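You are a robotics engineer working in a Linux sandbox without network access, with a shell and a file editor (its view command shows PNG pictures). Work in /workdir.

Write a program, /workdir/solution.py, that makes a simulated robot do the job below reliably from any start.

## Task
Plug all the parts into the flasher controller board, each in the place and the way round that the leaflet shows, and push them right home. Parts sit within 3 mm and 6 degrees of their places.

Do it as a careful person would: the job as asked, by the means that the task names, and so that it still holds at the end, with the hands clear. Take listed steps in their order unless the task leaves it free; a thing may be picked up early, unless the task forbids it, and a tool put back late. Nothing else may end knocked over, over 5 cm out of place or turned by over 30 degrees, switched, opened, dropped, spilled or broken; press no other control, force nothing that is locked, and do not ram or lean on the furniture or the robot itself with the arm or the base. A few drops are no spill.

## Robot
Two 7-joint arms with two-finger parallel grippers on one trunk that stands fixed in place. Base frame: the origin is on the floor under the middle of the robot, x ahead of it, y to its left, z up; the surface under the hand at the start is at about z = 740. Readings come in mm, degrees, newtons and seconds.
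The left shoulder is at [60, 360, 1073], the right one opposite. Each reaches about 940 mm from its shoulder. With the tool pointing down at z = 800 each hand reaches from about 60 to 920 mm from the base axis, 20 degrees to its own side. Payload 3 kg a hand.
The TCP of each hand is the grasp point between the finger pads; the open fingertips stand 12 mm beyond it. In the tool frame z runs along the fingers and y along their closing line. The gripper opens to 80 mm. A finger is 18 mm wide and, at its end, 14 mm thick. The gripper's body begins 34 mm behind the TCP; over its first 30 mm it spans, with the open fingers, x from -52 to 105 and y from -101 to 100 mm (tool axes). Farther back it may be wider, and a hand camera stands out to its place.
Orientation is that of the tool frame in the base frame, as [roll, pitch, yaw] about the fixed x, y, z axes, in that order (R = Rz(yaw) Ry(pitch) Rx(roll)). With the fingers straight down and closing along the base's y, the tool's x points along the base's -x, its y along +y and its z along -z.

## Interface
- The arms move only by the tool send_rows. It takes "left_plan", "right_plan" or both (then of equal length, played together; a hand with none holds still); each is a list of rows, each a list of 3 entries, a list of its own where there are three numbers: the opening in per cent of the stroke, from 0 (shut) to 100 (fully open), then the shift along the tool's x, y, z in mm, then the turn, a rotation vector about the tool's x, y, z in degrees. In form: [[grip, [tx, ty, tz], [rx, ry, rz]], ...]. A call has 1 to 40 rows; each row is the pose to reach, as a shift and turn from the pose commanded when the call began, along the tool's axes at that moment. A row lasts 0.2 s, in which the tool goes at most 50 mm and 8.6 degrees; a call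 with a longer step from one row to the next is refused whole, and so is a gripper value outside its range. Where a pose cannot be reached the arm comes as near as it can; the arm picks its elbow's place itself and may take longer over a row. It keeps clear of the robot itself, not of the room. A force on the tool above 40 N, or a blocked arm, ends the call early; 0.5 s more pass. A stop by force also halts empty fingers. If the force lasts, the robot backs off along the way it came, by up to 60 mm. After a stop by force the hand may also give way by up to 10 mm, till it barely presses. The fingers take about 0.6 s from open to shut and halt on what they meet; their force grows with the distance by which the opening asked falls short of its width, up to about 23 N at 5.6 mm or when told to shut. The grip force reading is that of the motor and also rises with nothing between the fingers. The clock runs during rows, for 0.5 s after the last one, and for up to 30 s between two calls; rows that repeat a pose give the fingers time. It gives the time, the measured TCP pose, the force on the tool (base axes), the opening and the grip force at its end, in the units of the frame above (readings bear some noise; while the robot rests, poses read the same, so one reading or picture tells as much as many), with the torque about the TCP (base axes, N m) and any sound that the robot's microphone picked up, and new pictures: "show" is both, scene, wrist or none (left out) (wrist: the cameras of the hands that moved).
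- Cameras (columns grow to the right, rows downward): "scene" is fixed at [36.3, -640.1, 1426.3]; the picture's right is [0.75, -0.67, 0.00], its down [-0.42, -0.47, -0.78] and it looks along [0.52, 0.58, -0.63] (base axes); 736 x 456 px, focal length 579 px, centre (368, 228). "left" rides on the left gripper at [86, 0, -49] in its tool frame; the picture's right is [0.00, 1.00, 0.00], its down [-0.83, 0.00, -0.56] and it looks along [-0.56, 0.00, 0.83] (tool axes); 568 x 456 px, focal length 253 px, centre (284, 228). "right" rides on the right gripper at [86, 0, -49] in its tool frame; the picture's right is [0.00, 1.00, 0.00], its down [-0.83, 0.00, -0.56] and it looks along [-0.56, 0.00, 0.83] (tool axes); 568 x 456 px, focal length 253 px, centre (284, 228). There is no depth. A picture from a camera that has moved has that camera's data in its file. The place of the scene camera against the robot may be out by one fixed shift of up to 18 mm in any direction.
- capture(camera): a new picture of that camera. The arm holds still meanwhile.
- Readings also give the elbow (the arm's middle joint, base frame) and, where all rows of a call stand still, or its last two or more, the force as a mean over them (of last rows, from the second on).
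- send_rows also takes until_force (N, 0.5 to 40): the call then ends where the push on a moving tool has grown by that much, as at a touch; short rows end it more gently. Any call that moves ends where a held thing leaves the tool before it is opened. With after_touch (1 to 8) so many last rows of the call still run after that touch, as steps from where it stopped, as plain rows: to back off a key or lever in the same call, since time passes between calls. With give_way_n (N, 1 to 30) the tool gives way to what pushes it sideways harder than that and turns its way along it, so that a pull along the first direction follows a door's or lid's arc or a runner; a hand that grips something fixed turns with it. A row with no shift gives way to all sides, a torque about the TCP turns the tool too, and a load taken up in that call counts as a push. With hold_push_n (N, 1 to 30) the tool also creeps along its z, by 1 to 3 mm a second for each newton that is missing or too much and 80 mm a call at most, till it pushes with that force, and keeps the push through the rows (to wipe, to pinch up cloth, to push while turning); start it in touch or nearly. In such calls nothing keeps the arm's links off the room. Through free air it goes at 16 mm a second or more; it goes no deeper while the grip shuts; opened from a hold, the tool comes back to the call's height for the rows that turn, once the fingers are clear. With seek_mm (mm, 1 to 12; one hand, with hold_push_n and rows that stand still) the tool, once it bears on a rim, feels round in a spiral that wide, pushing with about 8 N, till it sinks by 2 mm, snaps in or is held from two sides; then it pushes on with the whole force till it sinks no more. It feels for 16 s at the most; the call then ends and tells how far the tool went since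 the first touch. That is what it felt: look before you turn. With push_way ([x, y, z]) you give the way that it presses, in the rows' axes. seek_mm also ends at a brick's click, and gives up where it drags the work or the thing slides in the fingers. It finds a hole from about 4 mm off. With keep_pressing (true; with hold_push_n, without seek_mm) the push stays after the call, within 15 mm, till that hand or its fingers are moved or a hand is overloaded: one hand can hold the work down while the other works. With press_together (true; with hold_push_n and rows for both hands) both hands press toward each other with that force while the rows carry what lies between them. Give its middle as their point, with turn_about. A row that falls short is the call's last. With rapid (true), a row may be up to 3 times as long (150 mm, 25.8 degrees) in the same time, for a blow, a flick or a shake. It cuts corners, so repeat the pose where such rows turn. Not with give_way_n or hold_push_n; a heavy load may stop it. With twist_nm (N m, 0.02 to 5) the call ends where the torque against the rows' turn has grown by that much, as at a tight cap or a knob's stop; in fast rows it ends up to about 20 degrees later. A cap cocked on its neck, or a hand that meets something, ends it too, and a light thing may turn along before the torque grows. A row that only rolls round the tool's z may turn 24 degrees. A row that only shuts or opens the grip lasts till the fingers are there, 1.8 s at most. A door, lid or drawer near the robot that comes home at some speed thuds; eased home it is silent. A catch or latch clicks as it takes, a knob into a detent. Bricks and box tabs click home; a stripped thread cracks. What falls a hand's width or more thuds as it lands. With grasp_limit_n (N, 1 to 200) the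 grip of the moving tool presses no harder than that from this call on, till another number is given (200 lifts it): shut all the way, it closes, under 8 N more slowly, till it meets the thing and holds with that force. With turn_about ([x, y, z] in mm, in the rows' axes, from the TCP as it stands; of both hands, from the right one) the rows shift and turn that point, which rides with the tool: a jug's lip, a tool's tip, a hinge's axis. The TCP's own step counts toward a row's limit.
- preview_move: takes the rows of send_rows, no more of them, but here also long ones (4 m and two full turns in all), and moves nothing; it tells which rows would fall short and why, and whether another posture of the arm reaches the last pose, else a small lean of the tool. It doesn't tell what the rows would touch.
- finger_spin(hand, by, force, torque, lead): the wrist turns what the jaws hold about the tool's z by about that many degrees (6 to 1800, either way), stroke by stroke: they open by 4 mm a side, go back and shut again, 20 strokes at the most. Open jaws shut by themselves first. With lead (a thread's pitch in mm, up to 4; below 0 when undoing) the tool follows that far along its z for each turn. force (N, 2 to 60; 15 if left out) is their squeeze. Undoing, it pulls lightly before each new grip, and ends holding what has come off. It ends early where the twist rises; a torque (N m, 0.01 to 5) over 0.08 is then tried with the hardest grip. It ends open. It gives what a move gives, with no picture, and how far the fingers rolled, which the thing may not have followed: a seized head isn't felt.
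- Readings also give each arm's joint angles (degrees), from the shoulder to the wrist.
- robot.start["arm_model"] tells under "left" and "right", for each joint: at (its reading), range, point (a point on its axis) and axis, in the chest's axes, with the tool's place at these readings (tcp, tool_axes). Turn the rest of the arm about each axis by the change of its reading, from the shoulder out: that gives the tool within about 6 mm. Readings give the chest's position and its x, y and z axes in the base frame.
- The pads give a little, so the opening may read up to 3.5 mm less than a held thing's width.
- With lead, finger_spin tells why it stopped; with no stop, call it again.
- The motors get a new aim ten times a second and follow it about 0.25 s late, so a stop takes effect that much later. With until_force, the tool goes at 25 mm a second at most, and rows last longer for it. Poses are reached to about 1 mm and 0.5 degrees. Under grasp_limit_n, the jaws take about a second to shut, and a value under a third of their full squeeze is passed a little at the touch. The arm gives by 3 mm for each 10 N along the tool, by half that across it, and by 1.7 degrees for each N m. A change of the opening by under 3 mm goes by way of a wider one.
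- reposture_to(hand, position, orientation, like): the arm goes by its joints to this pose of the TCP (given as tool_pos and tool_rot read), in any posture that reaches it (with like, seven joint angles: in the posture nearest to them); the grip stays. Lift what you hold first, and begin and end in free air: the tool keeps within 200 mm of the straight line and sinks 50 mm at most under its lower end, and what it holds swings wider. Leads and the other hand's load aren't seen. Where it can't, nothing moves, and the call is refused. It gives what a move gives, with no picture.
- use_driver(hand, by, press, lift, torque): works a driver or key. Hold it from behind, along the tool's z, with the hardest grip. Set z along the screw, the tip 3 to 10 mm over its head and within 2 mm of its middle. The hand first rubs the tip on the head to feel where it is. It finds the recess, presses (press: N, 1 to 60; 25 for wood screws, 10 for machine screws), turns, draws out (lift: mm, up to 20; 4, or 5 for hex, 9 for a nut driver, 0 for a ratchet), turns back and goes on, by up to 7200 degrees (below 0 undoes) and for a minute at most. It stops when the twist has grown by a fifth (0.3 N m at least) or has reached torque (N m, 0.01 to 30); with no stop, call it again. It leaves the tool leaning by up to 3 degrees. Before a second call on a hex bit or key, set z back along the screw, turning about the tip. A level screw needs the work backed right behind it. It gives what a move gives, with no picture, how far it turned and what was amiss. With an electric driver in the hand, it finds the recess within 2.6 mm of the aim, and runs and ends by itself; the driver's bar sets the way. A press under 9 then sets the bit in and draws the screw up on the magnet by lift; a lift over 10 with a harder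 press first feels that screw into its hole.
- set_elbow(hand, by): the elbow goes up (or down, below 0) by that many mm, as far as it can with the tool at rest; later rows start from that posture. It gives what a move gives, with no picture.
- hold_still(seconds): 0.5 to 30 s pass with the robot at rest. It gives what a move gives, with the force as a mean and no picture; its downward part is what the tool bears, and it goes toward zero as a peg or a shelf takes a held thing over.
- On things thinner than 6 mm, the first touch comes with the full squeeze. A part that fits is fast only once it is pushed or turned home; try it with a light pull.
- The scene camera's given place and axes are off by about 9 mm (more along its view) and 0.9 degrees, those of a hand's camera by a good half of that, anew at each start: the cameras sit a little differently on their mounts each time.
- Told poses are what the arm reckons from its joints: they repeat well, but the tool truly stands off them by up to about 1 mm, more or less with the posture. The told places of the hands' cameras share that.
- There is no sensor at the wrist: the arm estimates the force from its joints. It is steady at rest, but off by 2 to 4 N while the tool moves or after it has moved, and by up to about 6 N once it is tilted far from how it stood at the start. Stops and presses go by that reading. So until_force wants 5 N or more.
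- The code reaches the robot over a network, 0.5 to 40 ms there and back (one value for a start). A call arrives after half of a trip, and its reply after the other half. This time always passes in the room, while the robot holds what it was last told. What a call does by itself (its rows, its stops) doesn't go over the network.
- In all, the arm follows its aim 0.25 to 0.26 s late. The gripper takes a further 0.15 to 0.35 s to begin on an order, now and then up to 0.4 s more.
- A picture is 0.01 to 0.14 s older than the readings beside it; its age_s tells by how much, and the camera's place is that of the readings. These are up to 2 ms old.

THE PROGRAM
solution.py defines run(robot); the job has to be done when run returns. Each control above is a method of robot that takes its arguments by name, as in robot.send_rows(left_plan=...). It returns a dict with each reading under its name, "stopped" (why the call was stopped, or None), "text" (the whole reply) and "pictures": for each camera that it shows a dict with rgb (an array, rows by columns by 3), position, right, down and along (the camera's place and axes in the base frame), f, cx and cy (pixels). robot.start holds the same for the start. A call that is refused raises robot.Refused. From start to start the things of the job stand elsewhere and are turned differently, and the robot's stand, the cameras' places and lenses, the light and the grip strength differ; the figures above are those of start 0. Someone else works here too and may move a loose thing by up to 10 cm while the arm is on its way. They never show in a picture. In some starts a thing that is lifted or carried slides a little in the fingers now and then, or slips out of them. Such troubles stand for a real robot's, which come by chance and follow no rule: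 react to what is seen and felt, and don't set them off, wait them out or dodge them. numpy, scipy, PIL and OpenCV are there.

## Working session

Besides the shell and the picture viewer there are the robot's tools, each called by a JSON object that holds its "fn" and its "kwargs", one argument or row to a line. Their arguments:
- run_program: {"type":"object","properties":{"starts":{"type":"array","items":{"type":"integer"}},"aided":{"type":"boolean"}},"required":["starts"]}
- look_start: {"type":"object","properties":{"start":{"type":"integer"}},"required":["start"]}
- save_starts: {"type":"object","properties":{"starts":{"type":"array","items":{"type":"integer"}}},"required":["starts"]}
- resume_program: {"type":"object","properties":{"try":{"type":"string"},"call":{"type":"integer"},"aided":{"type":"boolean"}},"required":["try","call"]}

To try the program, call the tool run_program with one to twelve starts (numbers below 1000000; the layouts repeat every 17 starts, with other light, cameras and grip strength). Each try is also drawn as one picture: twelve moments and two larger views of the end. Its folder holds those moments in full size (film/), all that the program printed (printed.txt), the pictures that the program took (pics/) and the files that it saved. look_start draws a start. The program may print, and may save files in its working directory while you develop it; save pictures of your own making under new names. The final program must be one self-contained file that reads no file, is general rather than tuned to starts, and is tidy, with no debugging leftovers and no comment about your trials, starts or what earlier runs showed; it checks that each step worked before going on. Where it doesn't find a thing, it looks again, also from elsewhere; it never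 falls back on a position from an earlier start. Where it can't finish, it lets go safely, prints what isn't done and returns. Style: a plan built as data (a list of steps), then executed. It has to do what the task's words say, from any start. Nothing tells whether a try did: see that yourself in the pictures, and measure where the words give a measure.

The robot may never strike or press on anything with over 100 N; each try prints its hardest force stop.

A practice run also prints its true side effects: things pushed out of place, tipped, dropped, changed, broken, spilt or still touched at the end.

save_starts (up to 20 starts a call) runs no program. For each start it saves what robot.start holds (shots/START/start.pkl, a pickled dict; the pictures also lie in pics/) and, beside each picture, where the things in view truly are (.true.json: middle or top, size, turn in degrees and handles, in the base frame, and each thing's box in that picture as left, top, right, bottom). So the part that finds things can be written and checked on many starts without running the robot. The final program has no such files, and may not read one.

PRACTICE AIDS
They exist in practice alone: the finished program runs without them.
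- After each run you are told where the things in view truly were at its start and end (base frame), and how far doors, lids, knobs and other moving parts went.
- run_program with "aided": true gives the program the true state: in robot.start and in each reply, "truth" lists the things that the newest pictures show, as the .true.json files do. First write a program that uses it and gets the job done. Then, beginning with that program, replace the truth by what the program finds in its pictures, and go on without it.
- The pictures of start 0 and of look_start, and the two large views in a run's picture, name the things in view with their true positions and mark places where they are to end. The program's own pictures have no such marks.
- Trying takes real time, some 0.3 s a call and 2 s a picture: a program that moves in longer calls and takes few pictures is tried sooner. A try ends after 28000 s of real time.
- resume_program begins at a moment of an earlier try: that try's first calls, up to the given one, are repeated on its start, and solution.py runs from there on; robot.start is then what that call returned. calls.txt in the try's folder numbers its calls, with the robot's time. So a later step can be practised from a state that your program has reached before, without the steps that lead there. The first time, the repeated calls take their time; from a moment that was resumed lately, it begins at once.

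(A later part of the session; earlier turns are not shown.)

```bash
cd /workdir; cat src/g_arm.py; sed -n 1,200p src/h_plan.py
```

```text
# ----------------------------------------------------------------------------------------------
# The arms
# ----------------------------------------------------------------------------------------------

class Trouble(Exception):
    """A step didn't work as planned."""


FULL_OPENING = 80.0
FINGERTIP = 12.0
CAMERA_PLACE = (86, 0, -49)
PAD_OUTLINE = np.float32([(9, -6), (9, FINGERTIP), (-9, FINGERTIP), (-9, -6)])
HAND_BODY = (Boxes.spanning((-22, 22, -102, 102, -42, -34), (-32, 32, -102, 102, -126, -40),
                            (-52, -28, -16, 16, -86, -46), (-50, 50, -50, 50, -270, -126))
             + Boxes.spanning((-26, 0, -15, 15, -26, 0), (-90, -26, -9, 9, -22, 2)).at(shift(99, 0, -49) @ turn(Y, -34)))
TRUNK = Boxes.spanning((-200, 150, -220, 220, 0, 1500))
LINK_RADIUS = 62.0
READY_HEIGHT = 1000.0
PARKED_JOINTS = (-30, -26, 0, 148, 0, 58, -30)
# Ways to hold the upper arm, the most natural first: where it leans to, from the arm's plane, and how far.
LEANS = ((0, 0), (-40, 25), (40, 25), (-40, -25), (40, -25), (-75, 40), (75, 40), (-75, -40), (75, -40))


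@functools.lru_cache(maxsize=None)
def finger_boxes(opening):
    slices = ((9, 0, 14, -7, FINGERTIP), (10.5, 2, 21, -14, -3), (10.5, 2, 28, -34, -14))
    return Boxes.spanning(*((-x, x, *sorted((side * (opening / 2 + inner), side * (opening / 2 + outer))), low, high)
                            for x, inner, outer, low, high in slices for side in (-1, 1)))


def glide(start, end, swing=None, step=45.0, angle=8.0):
    """Poses from one to another, easing in and out; swing is the change of yaw, the short way if None."""
    swing = wrap(tool_yaw(end) - tool_yaw(start)) if swing is None else swing
    travel, rest = end[:3, 3] - start[:3, 3], rotation_vector(inverse(turn(Z, swing) @ start) @ end)
    count = math.ceil(max(np.linalg.norm(travel) / step, math.hypot(swing, np.linalg.norm(rest)) / angle) - 0.001)
    speeds = np.r_[0.5, np.ones(count - 1), 0.5] if count else []
    return [pose(rotation_by(Z * swing * share) @ start[:3, :3] @ rotation_by(rest * share), start[:3, 3] + travel * share)
            for share in np.cumsum(speeds) / count]


def raised(tool, height):
    return shift(0, 0, height) @ tool


class Linkage:
    """An arm's joints, to tell ahead how it will follow a path. Each row of joint angles is one posture."""

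    def __init__(self, model, chest):
        self.rest, self.limits = np.array(model["at"]), np.array(model["range"])
        self.limits[3, 0] = 22
        points, axes = apply(chest, [*model["point"], model["tcp"]]), unit(np.array(model["axis"]) @ chest[:3, :3].T)
        self.shoulder, self.spans, self.axes = points[0], np.diff(points, axis=0), axes
        self.crosses = np.cross(np.eye(3), axes[:, None])
        self.tool_axes = chest[:3, :3] @ Rotation.from_matrix(np.transpose(model["tool_axes"])).as_matrix()

    def posed(self, joints):
        """The tool's axes, a point on each joint's axis followed by the TCP, and the joints' axes."""
        angles = np.radians(joints - self.rest)[..., None, None]
        turns = np.eye(3) + np.sin(angles) * self.crosses + (1 - np.cos(angles)) * (self.crosses @ self.crosses)
        rotations = np.stack(list(itertools.accumulate(turns.swapaxes(0, 1), np.matmul)), axis=1)
        spans, axes = (np.einsum("nkij,kj->nki", rotations, vectors) for vectors in (self.spans, self.axes))
        points = self.shoulder + np.insert(spans.cumsum(1), 0, 0, axis=1)
        return rotations[:, -1] @ self.tool_axes, points, axes

    def solve(self, joints, target, rounds):
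        """Takes postures to a pose with the least turning of the joints, as the arm does. Tells which got there."""
        for _ in range(rounds):
            rotation, points, axes = self.posed(joints)
            miss = np.c_[(target[:3, 3] - points[:, -1]) / 1000, np.cross(rotation, target[:3, :3], axis=-2).sum(-1) / 2]
            slopes = np.dstack([np.cross(axes, points[:, -1:] - points[:, :-1]) / 1000, axes])
            step = slopes @ np.linalg.solve(slopes.swapaxes(1, 2) @ slopes + 1e-6 * np.eye(6), miss[..., None])
            joints = joints + np.degrees(step[..., 0]).clip(-25, 25)
        return joints, np.abs(miss).max(1) < 0.002

    def spare(self, joints):
        """How far each posture is from the end of a joint's range."""
        return np.minimum(joints - self.limits[:, 0], self.limits[:, 1] - joints).min(1)

    def links(self, joints):
        """The middles of balls that cover the forearm and the wrist."""
        points = self.posed(joints)[1]
        return np.linspace(points[:, 3], points[:, 4], 5, axis=1)[:, 2:]


@dataclass(eq=False)
class Camera:
    """A hand's camera: its told and its true pose on the tool, and its colour cast."""
    told: np.ndarray
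    mount: np.ndarray
    tint: np.ndarray = 1.0
    pad_point: np.ndarray = None


def told_pose(shot):
    axes = np.transpose([shot["right"], shot["down"], shot["along"]])
    return pose(Rotation.from_matrix(axes).as_matrix(), shot["position"])


@dataclass(eq=False)
class Load:
    """A part in a hand, its pose in the tool's axes; the width at which it was pinched, and the tool's pose then."""
    part: Part
    width: float
    pick: np.ndarray

    def tool_for(self, goal):
        return goal @ inverse(self.part.pose)


class Arm:
    """One arm. reading is the robot's latest reply, which both arms share."""

    def __init__(self, robot, name, reading):
        self.robot, self.name, self.reading = robot, name, reading
        self.side = 1 if name == "left" else -1
        chest = pose(np.transpose(reading["chest axes"]), reading["chest position"])
        self.linkage = Linkage(robot.start["arm_model"][name], chest)
        self.camera = Camera(*[inverse(self.tool) @ told_pose(robot.start["pictures"][name])] * 2)
        self.opening, self.load, self.sounds = FULL_OPENING, None, ""
        self.parking = tool_pose((400, 560 * self.side, 1050))
        self.keep_out = Boxes.spanning((150, 520, *about(-560 * self.side, 260), 1020, 1700))

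    @property
    def tool(self):
        rotation = Rotation.from_euler("xyz", self.reading[f"{self.name}_tool_rot"], degrees=True)
        return pose(rotation.as_matrix(), self.reading[f"{self.name}_tool_pos"])

    @property
    def joints(self):
        return np.array(self.reading[f"{self.name}_joint angles"])

    @property
    def width(self):
        return self.reading[f"{self.name}_width"]

    @property
    def fingers(self):
        """The boxes of the fingers and of what they hold, in the tool's axes."""
        return finger_boxes(round(max(self.opening, self.width))) + (self.load.part.boxes if self.load else Boxes())

    @property
    def held(self):
        """The part in the hand, as it stands in the room."""
        return self.load.part.at(self.tool @ self.load.part.pose)

    @property
    def lost_load(self):
        return self.width < min(self.load.width - 2.5, 1.0)

    def reaches(self, tool):
        """Whether the wrist, which lies to one side of the tool's axis, would be within the arm's length."""
        x, y, z = apply(inverse(tool), self.linkage.shoulder)
        return math.hypot(math.hypot(x, y) - 88, z + 207) < 716

    def ready_for(self, tool):
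        """The pose, high over the bench, from which the hand sets out for another and to which it goes back."""
        return tool_pose((500, self.side * np.clip(self.side * tool[1, 3], 60, 400), READY_HEIGHT), tool_yaw(tool))

    def postures_at(self, tool):
        """Postures with the fingers pointing about down at a pose, the most natural first."""
        heading = -self.side * bearing(tool[:3, 3] - self.linkage.shoulder)
        roll = wrap(heading + self.side * tool_yaw(tool) + 45) - 45
        guesses = [(heading + way, lean, -way, 120, 0, 60, roll + turns) for turns in (0, -360, 360) for way, lean in LEANS
                   if abs(roll + turns + 45) < 215]
        joints, reached = self.linkage.solve(np.array(guesses), tool, 8)
        return joints[reached & (self.linkage.spare(joints) > 8)]

    def call(self, control, **arguments):
        """One call of the robot's. Gives why it stopped, or None."""
        try:
            reply = control(**arguments)
        except self.robot.Refused as refusal:
            raise Trouble(f"a move was refused: {refusal}") from refusal
        self.reading.update(reply)
        self.sounds += str(reply.get("heard", ""))
        return reply["stopped"]

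    def send(self, poses, **options):
        """Takes the tool through poses in one call."""
        steps, grip = [step_between(self.tool, where).tolist() for where in poses], 100 * self.opening / FULL_OPENING
        return self.call(self.robot.send_rows, **{f"{self.name}_plan": [[grip, step[:3], step[3:]] for step in steps]}, **options)

    def reposture(self, tool, joints):
        """Goes to a pose by the joints, which undoes the drift that they gather from move to move."""
        orientation = Rotation.from_matrix(tool[:3, :3]).as_euler("xyz", degrees=True)
        if self.call(self.robot.reposture_to, hand=self.name, position=tool[:3, 3].tolist(),
                     orientation=orientation.tolist(), like=[float(angle) for angle in joints]):
            raise Trouble(f"the {self.name} arm was held up")

    def move(self, path):
        """Goes along a path in free air."""
        while path:
            turned = np.array([np.linalg.norm(step_between(self.tool, where)[3:]) for where in path[:40]])
            count = len(turned) if turned.max() < 165 else int(np.argmax(turned >= 165))
            stopped, end = self.send(path[:count]), path[count - 1]
            if not stopped and 3 < distance(self.tool, end) < 20:
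                stopped = self.send(glide(self.tool, end))
            if stopped or distance(self.tool, end) > 6:
                raise Trouble(f"the {self.name} arm was held up: {stopped or 'out of reach'}")
            path = path[count:]

    def move_to(self, target):
        """Goes straight to a pose close by."""
        self.move(glide(self.tool, target, step=20, angle=5))

    def feel(self, target, force, slowly=4.0):
        """Goes up or down to a pose, the last stretch slowly. Tells whether it met that force on the way."""
        before = raised(target, np.clip(self.tool[2, 3] - target[2, 3], -slowly, slowly))
        path = glide(self.tool, before, step=5, angle=2) + glide(before, target, step=1.2)
        return self.send(path[:40] or [target], until_force=force) is not None

    def seek(self, force, radius):
        """Feels round for the hole under what it holds, and pushes down into it."""
        self.send([self.tool] * 2, hold_push_n=force, seek_mm=radius, push_way=(-self.tool[2, :3]).tolist())

    def slide(self, by, force):
        """Goes sideways while it keeps pushing down."""
        self.send(glide(self.tool, shift(by) @ self.tool, step=4), hold_push_n=force, push_way=(-self.tool[2, :3]).tolist())

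    def grip(self, opening):
        self.opening = float(np.clip(opening, 0, FULL_OPENING))
        if self.send([self.tool] * 2):
            self.send([self.tool] * 2)

    def picture(self):
        shot = self.robot.capture(camera=self.name)["pictures"][self.name]
        return Picture(shot, self.camera, told_pose(shot) @ inverse(self.camera.told), self.width)


# ----------------------------------------------------------------------------------------------
# Planning how a part is taken and put
# ----------------------------------------------------------------------------------------------

HOVER = 50.0
RELEASE = 6.0
EASY_REACH = 560.0
PLAIN_TILTS = (-30, -22, -15, 0, 15, 22, 30)
TIPPING_TILTS = (-44, -40, -36, -33, -30, -27, 38, 42, 45, 48, 50, 52, 55, 58)


@dataclass(eq=False)
class Scene:
    """What is known to be on the bench.

    placed: the kind of part in each socket that is done. free: the cells where a part may be set down.
    """
    board: Thing
    placed: dict
    fittings: list = field(default_factory=list)
    loose: list = field(default_factory=list)
    clutter: Boxes = field(default_factory=Boxes)
    free: np.ndarray = None

    def __post_init__(self):
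        self.level = self.board.pose[2, 3] - BOARD_HEIGHT
        self.bench = Thing(BENCH, shift(0, 0, self.level))

    def board_shows_in(self, picture):
        corners = apply(self.board.pose, list(itertools.product((-80, 80), (-40, 40), [0])))
        return picture.inside(picture.project(corners)).all()

    def home(self, socket):
        return self.board.pose @ shift(SOCKETS[socket][0])

    def things(self, *left_out):
        placed = [Part(kind.model, self.home(socket), kind=kind) for socket, kind in self.placed.items()]
        return [thing for thing in (self.bench, self.board, *self.fittings, *placed, *self.loose) if thing not in left_out]

    def obstacles(self, *left_out):
        """The boxes of everything but the bench itself."""
        return sum((thing.boxes for thing in self.things(self.bench, *left_out)), self.clutter + TRUNK)

    def inland(self, places):
        """How far places are from the bench's edges and from clutter."""
        cells = cv2.distanceTransform(np.pad(np.uint8(self.free), 1), cv2.DIST_L2, 3)
        return CELL * sample(cells, (places[..., :2] - CELLS[0, 0]) / CELL + 1)

    def spots(self, near, obstacles):
        """Roomy places on the bare bench, well apart, those in easy reach and near a point first."""
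        places = CELLS[::2, ::2][self.inland(CELLS[::2, ::2]) > 60]
        places = np.c_[places, np.full(len(places), self.level)]
        room = obstacles.distances(places + 10 * Z).min(1)
        costs = np.hypot(1.5 * (places[:, 0] - EASY_REACH), places[:, 1] - near[1]) - 5 * np.minimum(room, 70)
        chosen = []
        for number in np.argsort(costs):
            if len(chosen) < 7 and room[number] > 38 and all(math.dist(places[number], other) > 80 for other in chosen):
                chosen.append(places[number])
        return chosen


@dataclass(eq=False)
class Grasp:
    """A way to take a part.

    pick: the tool's pose. held: the part's pose in the tool's axes once it is pinched.
    span: the room that the part takes between the open fingers. grounded: whether they go down till they touch.
    """
    hold: Hold
    pick: np.ndarray
    held: np.ndarray
    span: float
    grounded: bool
    worth: float
    opening: float = 0.0

    @property
    def width(self):
        return self.hold.size[1]


@dataclass(eq=False)
class Move:
    """A part's way to a goal pose: into its socket, or to a spot from which that is easier."""
    arm: Arm
    grasp: Grasp
    goal: np.ndarray
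    plugs_in: bool
    course: "Course" = None


def pinched(held, hold):
    """A part's pose in the tool's axes, squared up and centred as the closing fingers leave it."""
    frame = held @ hold.frame
    axis = frame[:3, 1] * np.sign(frame[1, 1])
    squaring = turn(unit(np.cross(axis, Y)), angle_between(axis, Y))
    return shift(frame[:3, 3] * (1, 0, 1)) @ squaring @ shift(-frame[:3, 3]) @ held


def grasps_of(part, tilts, skews=(0,), holds=None):
    """All ways to pinch a part where it lies, with the fingers closing level; askew, they may turn it as they shut."""
    corners = apply(part.pose, part.model.corners)
    for hold, half_turn, skew in itertools.product(holds or part.kind.holds, (0, 180), skews):
        frame = part.pose @ hold.frame
        if abs(frame[2, 1]) > 0.3:
            continue
        yaw = bearing(frame[:3, 1]) - 90 + half_turn + skew
        level = inverse(shift(frame[:3, 3]) @ turn(Z, yaw))
        box = apply(level @ frame, list(itertools.product(*zip(-hold.size / 2, hold.size / 2))))
        beyond = np.abs(apply(inverse(frame), corners)[:, 1]) > hold.size[1] / 2 + 3
        floor = (corners[beyond, 2].max() if beyond.any() else corners[:, 2].min()) - frame[2, 3]
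        face, across = cv2.convexHull(np.float32(box[:, ::2])), apply(level, corners[~beyond])[:, 1]
        span, aside, slant = np.ptp(across), (across.min() + across.max()) / 2, abs(skew) / 15 + 3 * abs(frame[2, 1])
        depths = np.arange(max(floor + 0.3, box[:, 2].min() - 2), box[:, 2].max() - 2, 2.0)[::-1][:8]
        for tilt in tilts:
            pad = apply(tool_pose((0, 0, 0), 0, tilt), np.insert(PAD_OUTLINE, 1, 0, axis=1))[:, ::2]
            lean = math.sin(math.radians(tilt))
            for depth, along in itertools.product(depths, np.arange(-3, 13.1, 2) * np.sign(lean) if tilt else (0,)):
                offset = np.array([along, depth - pad[:, 1].min()])
                area, patch = cv2.intersectConvexConvex(np.float32(pad + offset), face)
                if area > (0.2 + abs(skew) / 60) * min(cv2.contourArea(face), 180):
                    pick = inverse(level) @ tool_pose((offset[0], aside, offset[1]), 0, tilt)
                    middle = apply(inverse(level @ part.pose), np.insert(patch.mean(axis=(0, 1)), 1, 0))
                    worth = 2 * math.log(min(area, 170)) - 0.15 * math.hypot(*middle[:2]) - slant
                    yield Grasp(hold, pick, pinched(inverse(pick) @ part.pose, hold), span, depth < floor + 1, worth)


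def comfort(tool, fingers, obstacles, level):
    """How roomy and easy a pose of the hand is; minus infinity where it would touch something."""
    tilt, body, fingers = tool_tilt(tool), HAND_BODY.at(tool), fingers.at(tool)
    over_bench, tips_over_bench = body.lowest - level, fingers.lowest - level
    if over_bench < 2.5 or tips_over_bench < -0.6:
        return -np.inf
    finger_gap = fingers.gap(obstacles, 5)
    body_gap = min(body.gap(obstacles, 14), over_bench) if finger_gap > 0.9 else 0
    if body_gap < 2.5:
        return -np.inf
    return math.log(finger_gap) + math.log(body_gap) + 0.1 * min(tips_over_bench, 4) - abs(tilt) / 50


def has_room(tool, fingers, scene):
    """Whether the hand would touch nothing at a pose."""
    hand = (HAND_BODY + fingers).at(tool)
    return hand.lowest > scene.level - 4 and hand.gap(scene.obstacles()) > -1.5


def awkwardness(arm, tool):
    """What counts against an arm for a pose: reaching across, and turning its wrist far."""
    yaw = wrap(tool_yaw(tool) + 65 * arm.side) - 65 * arm.side
    return max(60 - arm.side * tool[1, 3], 0) / 200 + (abs(yaw + 20 * arm.side) / 150) ** 2


def repeats(tool, tried):
    """How many of the poses tried are much like this one."""
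    return sum(np.abs(step_between(tool, other)).max() < 10 for other in tried if distance(tool, other) < 10)


def hover_over(tool):
    return raised(tool, HOVER)


def routes(start, goal, boxes, obstacles):
    """Paths that go up, across and down with boxes that ride with the tool kept clear; the lowest first."""
    short = wrap(tool_yaw(goal) - tool_yaw(start))
    margin = min(15, *(max(boxes.at(where).gap(obstacles), 3) + 4 for where in (start, goal)))
    swings = [short] + [short - math.copysign(360, short)] * (abs(short) > 30)
    for level in min(start[2, 3], goal[2, 3]) + np.array([0, 25, 55, 100, 160, 230]):
        above, over = (raised(where, max(level - where[2, 3], 0)) for where in (start, goal))
        for swing, upright in itertools.product(swings, (False, True)):
            halfway = tool_pose((above + over)[:3, 3] / 2, tool_yaw(start) + swing / 2)
            legs = [(above, halfway, swing / 2), (halfway, over, swing / 2)] if upright else [(above, over, swing)]
            across = [where for leg in legs for where in glide(*leg)]
            if all(boxes.at(where).gap(obstacles) >= margin for where in across):
                yield [where for leg in (glide(start, above), across, glide(over, goal)) for where in leg + leg[-1:]]


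@dataclass(eq=False)
class Course:
    """A hand's path, with the postures in which its arm gets through, as they are first and last; false if none.

    caution: 1 for a plan, which needs something to spare, and 0 for a move that is about to be made.
    """
    arm: Arm
    obstacles: Boxes
    level: float
    path: list
    first: np.ndarray
    last: np.ndarray
    caution: int

    @classmethod
    def from_here(cls, arm, scene, left_out=None):
        joints = arm.joints[None]
        return cls(arm, scene.obstacles(left_out) + arm.keep_out, scene.level, [arm.tool], joints, joints, 0)

    @classmethod
    def afresh(cls, arm, scene, tool, left_out=None):
        """Begins at the ready pose for another pose, in any posture."""
```

```bash
cd /workdir; sed -n 201,400p src/h_plan.py; cat src/i_look.py
```

```text
        joints = arm.postures_at(arm.ready_for(tool))
        return cls(arm, scene.obstacles(left_out) + arm.keep_out, scene.level, [arm.ready_for(tool)], joints, joints, 1)

    def __bool__(self):
        return len(self.first) > 0

    def along(self, path):
        """Keeps the postures that reach all along a path, whip no joint round and keep the links clear."""
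        linkage, first, last = self.arm.linkage, self.first, self.last
        for target in path:
            joints, good = linkage.solve(last, target, 3)
            links = linkage.links(joints)
            room = np.minimum(self.obstacles.distances(links).min(1).reshape(-1, 3), links[..., 2] - self.level).min(1)
            good &= (np.abs(joints - last).max(1) < 26 - 3 * self.caution) & (linkage.spare(joints) > 2 + 4 * self.caution)
            good &= room > LINK_RADIUS + 8 * self.caution
            first, last = first[good], joints[good]
            if not good.any():
                break
        return replace(self, path=self.path + path, first=first, last=last)

    def to(self, goal, carried, dip=0.0):
        """Goes on to a pose with the fingers and what they hold, so that the tool can go down by dip from there."""
        dive = glide(goal, raised(goal, -dip))
        for path in itertools.islice(routes(self.path[-1], goal, HAND_BODY + carried, self.obstacles), 8 * bool(self)):
            further = self.along(path + dive + dive[::-1] + [goal])
            if further:
                return replace(further, path=self.path + path)
        return replace(self, first=self.first[:0], last=self.last[:0])

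    def over(self, tool, carried):
        return self.to(hover_over(tool), carried, HOVER)

    def away(self, carried):
        return self.to(self.arm.ready_for(self.path[-1]), carried)


class Planner:
    """Finds the next move for one part."""

    def __init__(self, scene, arms, part, socket, tried):
        self.scene, self.arms, self.part, self.tried = scene, arms, part, tried
        self.left_out, self.obstacles, self.level = part, scene.obstacles(part), scene.level
        self.homes = [scene.home(socket) @ turn(Z, yaw) for yaw in part.kind.turns]
        self.visited = {}

    def near(self, where):
        return self.obstacles.within(where[:3, 3], 330)

    def picks(self, grasps):
        """The grasps for which there is room, with the opening to come with; the best of each direction."""
        best, around = {}, self.near(self.part.pose)
        for grasp in sorted(grasps, key=lambda grasp: -grasp.worth):
            key = round(tool_yaw(grasp.pick)), round(tool_tilt(grasp.pick))
            record = best[key].worth if key in best else -np.inf
            if grasp.worth + 6 <= record or not any(arm.reaches(grasp.pick) for arm in self.arms):
                continue
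            rating, margin = max((comfort(grasp.pick, finger_boxes(round(grasp.span + 2 * margin)), around, self.level)
                                  + math.log(margin), margin) for margin in (2, 4.5))
            rating -= 2 * repeats(grasp.pick, self.tried)
            if grasp.worth + rating > record:
                best[key] = replace(grasp, worth=grasp.worth + rating, opening=grasp.span + 2 * margin)
        return list(best.values())

    def put_comfort(self, grasp, goal, around):
        put = goal @ inverse(grasp.held)
        fingers = finger_boxes(round(grasp.width)) + finger_boxes(round(grasp.width + RELEASE))
        return comfort(put, fingers, around, self.level) if -48 < tool_tilt(put) < 66 and abs(put[2, 1]) < 0.1 else -np.inf

    def first_leg(self, arm, grasp):
        """The course up to where the part is taken."""
        key = arm.name, grasp.pick.tobytes()
        if key not in self.visited:
            course = Course.afresh(arm, self.scene, grasp.pick, self.left_out)
            self.visited[key] = course.over(grasp.pick, finger_boxes(round(grasp.opening)))
        return self.visited[key]

    def works(self, move):
        """Gives a move its course to the part, on to the goal and away; tells whether there is one."""
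        fingers = finger_boxes(round(move.grasp.width))
        carried = fingers + self.part.model.boxes.at(move.grasp.held)
        course = self.first_leg(move.arm, move.grasp)
        move.course = course.over(move.goal @ inverse(move.grasp.held), carried).away(fingers)
        return bool(move.course)

    def ranked(self, options, plugs_in):
        """Moves for pairs of grasp and goal with their ratings, the best first."""
        rated_moves = [(rating - awkwardness(arm, grasp.pick) - awkwardness(arm, goal @ inverse(grasp.held)),
                        Move(arm, grasp, goal, plugs_in))
                       for rating, grasp, goal in options if rating > -np.inf for arm in self.arms
                       if arm.reaches(grasp.pick) and arm.reaches(goal @ inverse(grasp.held))]
        return [move for _, move in sorted(rated_moves, key=lambda pair: -pair[0])]

    def direct(self):
        """The best move that takes the part straight into its socket, or None."""
        if self.part.kind is BUZZER and not self.part.blades_seen:
            return None
        around = self.near(self.homes[0])
        for tilts in ((0,), (-30, -15, 15, 30)) if self.part.upright else (TIPPING_TILTS,):
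            options = []
            for home in self.homes[:2] if len(self.homes) < 3 else self.homes[::3]:
                grasps = [replace(grasp, worth=grasp.worth + self.put_comfort(grasp, home, around))
                          for grasp in grasps_of(self.part, tilts)]
                options += [(grasp.worth, grasp, home) for grasp in self.picks(grasps)]
            move = next(filter(self.works, self.ranked(options, True)[:12]), None)
            if move:
                return move
        return None

    def to_spots(self, rest, *ways):
        """Moves that work and that set the part down in the open, resting like that; the best first."""
        flat, options, tried = shift(0, 0, self.level) @ rest, [], []
        grasps = [replace(grasp, worth=grasp.worth + self.put_comfort(grasp, flat, Boxes()))
                  for grasp in grasps_of(self.part, *ways)]
        grasps = (grasp for grasp in sorted(self.picks(grasps), key=lambda grasp: -grasp.worth)[:30]
                  if any(arm.reaches(grasp.pick) and self.first_leg(arm, grasp) for arm in self.arms))
        grasps = list(itertools.islice(grasps, 8))
        spots = self.scene.spots((self.part.centre + 2 * self.homes[0][:3, 3]) / 3, self.obstacles) if grasps else []
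        for number, spot in enumerate(spots):
            around = self.near(shift(spot))
            for goal in (shift(spot) @ turn(Z, yaw) @ rest for yaw in range(0, 360, 45)):
                options += [(grasp.worth + self.put_comfort(grasp, goal, around) - 0.2 * number, grasp, goal)
                            for grasp in grasps]
        for move in self.ranked(options, False):
            like_it = sum(1 + (move.goal is other.goal) for other in tried if np.allclose(move.goal[:3, :3], other.goal[:3, :3]))
            if like_it < 1 + len(tried) // 6 and len(tried) < 36 and self.first_leg(move.arm, move.grasp):
                tried.append(move)
                if self.works(move):
                    yield move

    def on_a_side(self):
        """Moves that tip the part on to a side; the hand has to stay a little higher than the part comes to lie."""
        sides = [rest for rest in self.part.kind.rests if abs(rest[2, 2]) < 0.5]
        return itertools.chain.from_iterable(self.to_spots(raised(rest, 4), TIPPING_TILTS) for rest in sides)

    def turning_over(self):
        """Moves that bring the part a quarter turn nearer to standing on the bench."""
        if self.part.pose[2, 2] < -0.5:
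            return self.on_a_side()
        stands = self.part.kind.stands and not self.part.upright
        return self.to_spots(self.part.kind.rests[0], TIPPING_TILTS) if stands else iter(())

    def shifting(self):
        """Moves that bring the part into the open, resting as it does if it can."""
        if self.part.upright and not self.part.kind.stands:
            return self.on_a_side()
        as_it_lies = max(self.part.kind.rests, key=lambda rest: rest[2, :3] @ self.part.pose[2, :3])
        ways = itertools.product(([0], (-10, 10, -20, 20), (-30, 30)), (None, [self.part.kind.lengthwise]))
        return itertools.chain.from_iterable(self.to_spots(raised(as_it_lies, 1), PLAIN_TILTS, *way) for way in ways)

    def toppling(self):
        """Moves that stand a card, which lies on its chip, on an edge so that it falls over on its back."""
        on_its_chip = self.part.kind is CARD and self.part.pose[2, 1] > 0.5
        leanings = [raised(CARD.resting((0, -0.14, end)), 4) for end in (1, -1) if on_its_chip]
        return itertools.chain.from_iterable(self.to_spots(rest, TIPPING_TILTS) for rest in leanings)

    def supposing(self, where):
        """The planner for the part at another pose."""
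        later = copy.copy(self)
        later.part = self.part.at(where)
        return later

    def leads_on(self, move):
        """Whether the part could be turned over or plugged in from where a move leaves it."""
        later = self.supposing(self.part.at(move.goal).settled_on(self.level).pose)
        later.part.blades_seen = later.part.upright
        return any(later.turning_over()) or bool(later.direct()) or any(later.toppling())

    def next_move(self):
        """The first move of the shortest way into the socket, or else any move; None if there is none."""
        turns, spare_turns = itertools.tee(itertools.islice(self.turning_over(), 12))
        shifts, spare_shifts = itertools.tee(itertools.islice(self.shifting(), 20))
        detours = itertools.chain(self.toppling(), filter(self.leads_on, shifts), spare_turns, spare_shifts)
        return next(filter(self.leads_on, turns), None) or self.direct() or next(detours, None)

    def ease(self):
        """The worth of the best square pinch of the part, or 0 if there is no room for any."""
        grasps = grasps_of(self.part, (-15, 0, 15, 22), holds=[*self.part.kind.holds, self.part.kind.lengthwise])
        return max((grasp.worth for grasp in self.picks(grasps)), default=0)

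    def drags(self):
        """Slides that take the part past nothing to where it is easy to pinch, or else has more room; the best first."""
        def room(onward):
            return self.part.boxes.at(shift(onward + Z)).gap(self.obstacles, 30)

        rated_slides, at_first = [], room(0 * X)
        for way in range(0, 360, 20):
            slides = np.outer(np.arange(10, 141, 10), rotation_by(Z * way) @ X)
            slides = list(itertools.takewhile(lambda onward: room(onward) > min(at_first - 0.5, 4), slides))
            eases = [self.supposing(shift(onward) @ self.part.pose).ease() for onward in slides[1::2]]
            for onward, ease, ease_before in zip(slides[1::2], eases, [0] + eases):
                rating = ease + ease_before / 3 + room(onward) / 10 - np.linalg.norm(onward) / 30
                if self.scene.inland((self.part.centre + onward)[None])[0] > 25:
                    rated_slides.append((rating - abs(self.part.centre[0] + onward[0] - EASY_REACH) / 100, onward))
        return [onward for _, onward in sorted(rated_slides, key=lambda pair: -pair[0])]


# ----------------------------------------------------------------------------------------------
# Looking over the bench
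# ----------------------------------------------------------------------------------------------

# A camera's places about a point on the bench, for the left arm: ahead, to the left, height, yaw and tilt.
TOUR = ((-110, 290, 280, 0, 34), (0, 290, 270, 0, 12), (0, 140, 270, 0, 12), (-110, 130, 280, 0, 34),
        (-110, -10, 240, 0, 25), (-60, 110, 200, -60, 10))
CLOSE_VIEWS = ((-30, 0, 200, 0, 25), (-95, 25, 155, -15, 0), (-15, 80, 165, -80, 8),
               (-140, -20, 160, 10, -8), (-120, 80, 150, -35, -10), (-200, 30, 170, -10, -15))
# The hand's poses for seeing under a buzzer, the best first: tilt, height, and how far back it stays.
PEEKS = ((-30, 28, 0), (-30, 28, 40), (-20, 20, 40), (-10, 15, 80), (-30, 42, 20))
PEEK_OPENING = 50
WORK_AREA = (420, 270)
SURE = 0.5


class NoWay(Trouble):
    """An arm can't get to a pose."""


class Impasse(Trouble):
    """A step can't go on without a new survey."""


def camera_at(position, yaw, tilt):
    """The tool's pose that puts its camera at a place."""
    return shift(position - apply(tool_pose((0, 0, 0), yaw, tilt), CAMERA_PLACE)) @ tool_pose((0, 0, 0), yaw, tilt)


def loosened(part, sigmas):
    """The thing as a guess, with deviations along the base's axes about its middle."""
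    if getattr(part, "kind", None) in (KNOB, BUZZER) and part.upright:
        sigmas = (*sigmas[:5], 0.01)
    return replace(part, doubt=doubt_of(part.pose, sigmas, shift(part.centre)))


class Workplace:
    """The two arms, of which one works while the other is parked, and what they have seen.

    leads: places where a part that is missing is likeliest to be.
    """

    def __init__(self, robot, needed):
        reading = dict(robot.start)
        self.arms = [Arm(robot, name, reading) for name in ("left", "right")]
        self.needed, self.scene, self.leads = needed, None, []

    def withdraw(self, arm):
        """Takes a hand up to its ready pose; while there is no course to it, up and back a little at a time."""
        for _ in range(6):
            if self.scene and arm.tool[2, 3] < READY_HEIGHT - 10:
                course = Course.from_here(arm, self.scene).away(arm.fingers)
                if course:
                    arm.move(course.path[1:])
                else:
                    arm.send(glide(arm.tool, shift(-15, 0, 35) @ arm.tool, step=15))

    def park(self, *arms):
        for arm in arms:
            if distance(arm.tool, arm.parking) > 20:
                self.withdraw(arm)
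                arm.reposture(arm.parking, PARKED_JOINTS)

    def switch_to(self, arm):
        self.park(self.arms[self.arms[0] is arm])

    def set_out(self, course):
        """Brings an arm into the posture in which a course begins; by way of the parking pose if need be."""
        arm = course.arm
        self.switch_to(arm)
        self.withdraw(arm)
        try:
            arm.reposture(course.path[0], course.first[0])
        except Trouble:
            self.park(arm)
            arm.reposture(course.path[0], course.first[0])

    def go(self, arm, goal, dip=0.0, left_out=None):
        """Takes a hand to a pose through free air, in another posture if need be."""
        self.switch_to(arm)
        course = Course.from_here(arm, self.scene, left_out).to(goal, arm.fingers, dip)
        if not course:
            course = Course.afresh(arm, self.scene, goal, left_out).to(goal, arm.fingers, dip)
            if not course:
                raise NoWay(f"the {arm.name} arm has no way there")
            self.set_out(course)
        arm.move(course.path[1:])

    def go_over(self, arm, tool, left_out=None):
        self.go(arm, hover_over(tool), HOVER, left_out)

    def views_about(self, arm, point, views):
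        """Pictures of a point, as they are asked for, from those of the camera's places that the hand can get to."""
        arm.opening, foot = FULL_OPENING, np.r_[point[:2], self.scene.level]
        for ahead, aside, height, yaw, tilt in views:
            with contextlib.suppress(NoWay):
                self.go(arm, camera_at(foot + (ahead, aside * arm.side, height), yaw * arm.side, tilt))
                yield arm.picture()

    def views_of(self, arm, point):
        """Pictures of a point under a hand, as they are asked for: from where it is, then from either side."""
        yaw, tilt = tool_yaw(arm.tool), np.clip(tool_tilt(arm.tool), -30, 10)
        yield arm.picture()
        for swing in (40, -40):
            course = Course.from_here(arm, self.scene).to(tool_pose(point + 70 * Z, yaw + swing, tilt), arm.fingers)
            if course:
                arm.move(course.path[1:])
                yield arm.picture()

    def best_visit(self, rated_tools, fingers, arms):
        """The best arm and pose among rated poses, with room and reach taken into account; or None."""
        obstacles = self.scene.obstacles()
        roomy = [(rating + comfort(tool, fingers, obstacles, self.scene.level), tool) for rating, tool in rated_tools]
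        options = sorted(((rating - awkwardness(arm, tool), arm, tool) for rating, tool in roomy for arm in arms
                          if rating > -np.inf and arm.reaches(tool)), key=lambda option: -option[0])
        return next(((arm, tool) for _, arm, tool in options[:40]
                     if Course.afresh(arm, self.scene, tool).over(tool, fingers)), None)

    def first_look(self):
        """Finds the board from high up, and gives the pictures."""
        for ahead, aside, height, tilt in ((520, 260, 1200, 25), (400, 200, 1150, 10), (560, 200, 1150, 34)):
            pictures = []
            for arm in self.arms:
                tool = camera_at((ahead, aside * arm.side, height), 0, tilt)
                self.withdraw(arm)
                arm.reposture(tool, arm.postures_at(tool)[0])
                if arm.opening < FULL_OPENING:
                    arm.grip(FULL_OPENING)
                pictures.append(arm.picture())
            board = next(filter(None, map(find_board, pictures)), None)
            if board:
                self.scene = Scene(board, self.scene.placed if self.scene else {})
                for picture in pictures:
                    picture.camera.tint = tint_of(picture, board)
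                    picture.develop()
                self.scene.fittings = find_fittings(pictures, board, self.scene.bench)
                return pictures
        raise Trouble("the board is nowhere to be seen")

    def survey(self):
        """Calibrates the cameras and finds what is on the bench."""
        pictures = self.first_look()
        for arm in self.arms:
            pictures += self.views_about(arm, self.scene.board.pose[:3, 3], TOUR)
        yaws = bearing(self.scene.board.pose[:3, 0]) + np.arange(-4, 5, 2)
        sightings = [(picture, inverse(picture.pose) @ board.pose, board.doubt) for picture in pictures
                     if self.scene.board_shows_in(picture) for board in [find_board(picture, yaws)] if board]
        if len(sightings) < 3:
            raise Trouble("the board shows in too few pictures")
        calibrate(sightings)
        for arm in self.arms:
            centre_on_pads(arm.camera, pictures)
        self.scene = Scene(Thing(BOARD, calibrate(sightings)), self.scene.placed)
        self.take_stock(pictures)
        self.search()

    def take_stock(self, pictures):
        scene = self.scene
        scene.fittings = find_fittings(pictures, scene.board, scene.bench)
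        self.leads = self.look_for_missing(pictures)
        solid = [thing for thing in scene.things(scene.bench) if thing.model is not TAPE]
        scene.clutter, scene.free = map_clutter(pictures, scene.bench, solid)

    def in_work_area(self, place):
        return np.all(np.abs(apply(inverse(self.scene.board.pose), place)[:2]) < WORK_AREA)

    def note(self, part, instead_of=None):
        """Enters a part in the scene."""
        scene = self.scene
        scene.loose = [other for other in scene.loose if other is not instead_of] + [part]
        scene.clutter = scene.clutter.only(scene.clutter.distances(part.centre)[0] > part.model.radius + CELL)
        return part

    def forget(self, part):
        self.scene.loose = [other for other in self.scene.loose if other is not part]

    def missing(self):
        """The kinds of which fewer parts are known than needed."""
        known = [*self.scene.placed.values(), *(part.kind for part in self.scene.loose)]
        return [kind for kind in KINDS if known.count(kind) < self.needed.count(kind)]

    def look_for_missing(self, pictures, aim=None):
        """Enters the missing parts that the pictures show, and gives the places where they leave doubt."""
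        doubts = []
        for part in find_parts(self.missing(), pictures, self.scene.things(), self.in_work_area):
            glimpsed = aim is not None and math.dist(part.centre[:2], aim[:2]) > 50
            if part.merit <= SURE + 0.25 * glimpsed:
                doubts.append(part.centre)
            elif part.kind in self.missing():
                self.note(part)
        return doubts

    def search(self):
        """Looks for the missing parts from close by: at the leads, on the holders, then all over."""
        places = [*self.leads, *(thing.centre for thing in self.scene.fittings if thing.model is HOLDER)]
        grid = apply(self.scene.board.pose, list(itertools.product((-330, -110, 110, 330), (-170, 0, 160), [0])))
        places += sorted(grid, key=lambda place: np.linalg.norm(place - [*places, grid[0]][0]))
        visited, self.leads = [], []
        while places and self.missing() and len(visited) < 30:
            aim = places.pop(0)
            if all(math.dist(aim[:2], other[:2]) > 30 for other in visited):
                visited.append(aim)
                views = self.views_about(self.arms[int(aim[1] < 0)], aim, CLOSE_VIEWS)
                places[:0] = self.look_for_missing(list(itertools.islice(views, 3)), aim)

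    def look_at(self, arm, part):
        """Checks that a part under a hand lies where it should, and gives it as seen from there."""
        pictures, others = [], self.scene.things(part)
        for picture in self.views_of(arm, part.centre):
            pictures.append(picture)
            seen = fitted(loosened(part, (2.5, 2.5, 0.5, 1, 1, 4)), pictures, others)
            if not 0.3 < seen.merit < 0.62:
                break
        if seen.merit < SURE - 0.05:
            self.forget(part)
            self.leads.append(part.centre)
            raise Trouble("it isn't where it was")
        if len(pictures) > 1:
            self.go(arm, pictures[0].tool, HOVER)
        seen.blades_seen &= np.linalg.norm(seen.centre - part.centre) < 3.5
        return self.note(seen, instead_of=part)

    def registered(self, picture, others):
        """The picture with its hand's pose corrected by where it shows the board."""
        board, around = self.scene.board, [*self.scene.things(self.scene.board), *others]
        found = fit(loosened(board, (2, 2, 2, 0.3, 0.3, 0.5)), [picture], around, (7, 4, 2, 1.5))
        if edge_support(found, [picture], around) < 0.2:
            raise Impasse("the board isn't where it was")
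        return picture.taken_from(board.pose @ inverse(found.pose) @ picture.tool)

    def peeks(self, buzzer, taken, yaw):
        """Rated poses with a clear sight of a buzzer's blades, new in direction and best at a slant to that yaw."""
        others, foot = self.scene.things(buzzer), np.r_[buzzer.centre[:2], buzzer.foot]
        for (rank, (tilt, height, back)), way in itertools.product(enumerate(PEEKS), range(0, 360, 15)):
            tool = shift(foot + height * Z) @ turn(Z, way) @ tool_pose((-back, 0, 0), 0, tilt)
            sight = foot + 2 * Z - apply(tool, CAMERA_PLACE)
            clear = cast(others, apply(tool, CAMERA_PLACE), unit(sight)[None])[0][0] > np.linalg.norm(sight)
            if clear and all(abs(wrap(way - tool_yaw(other))) > 20 for other in taken):
                slant = abs(abs(wrap(2 * (way - yaw))) / 2 - 30) if taken else 0
                yield -0.7 * rank - slant / 20 - (abs(wrap(way - tool_yaw(taken[-1]))) / 150 if taken else 0), tool

    def find_blades(self, buzzer):
        """Looks under a standing buzzer from several sides, and gives it with its yaw if that shows."""
        evidence, taken, margin = np.zeros(len(BLADE_YAWS)), [], 0.0
        while len(taken) < 5 and (len(taken) < 2 or margin < 0.3):
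            peeks = self.peeks(buzzer, taken, BLADE_YAWS[evidence.argmax()])
            found = self.best_visit(peeks, finger_boxes(PEEK_OPENING), self.arms)
            if not found:
                break
            arm, tool = found
            arm.opening = PEEK_OPENING
            self.go_over(arm, tool)
            before, buzzer = buzzer, self.look_at(arm, buzzer)
            if np.linalg.norm(buzzer.centre - before.centre) > 5:
                raise Trouble("it has been moved")
            if arm.feel(tool, 8, slowly=0):
                raise Trouble("the hand met something")
            picture, others = arm.picture(), self.scene.things(buzzer)
            arm.move_to(hover_over(tool))
            evidence += blade_evidence(fit(loosened(buzzer, (1.5, 1.5, 0.5, 0.5, 0.5, 0)), [picture], others), picture, others)
            taken.append(tool)
            margin = evidence.max() - evidence[np.abs(wrap(2 * (BLADE_YAWS - BLADE_YAWS[evidence.argmax()]))) > 18].max()
        where = shift(buzzer.pose[:3, 3]) @ turn(Z, BLADE_YAWS[evidence.argmax()])
        return self.note(replace(buzzer, pose=where, blades_seen=margin > (0.12 if len(taken) > 1 else 0.3)), instead_of=buzzer)
```

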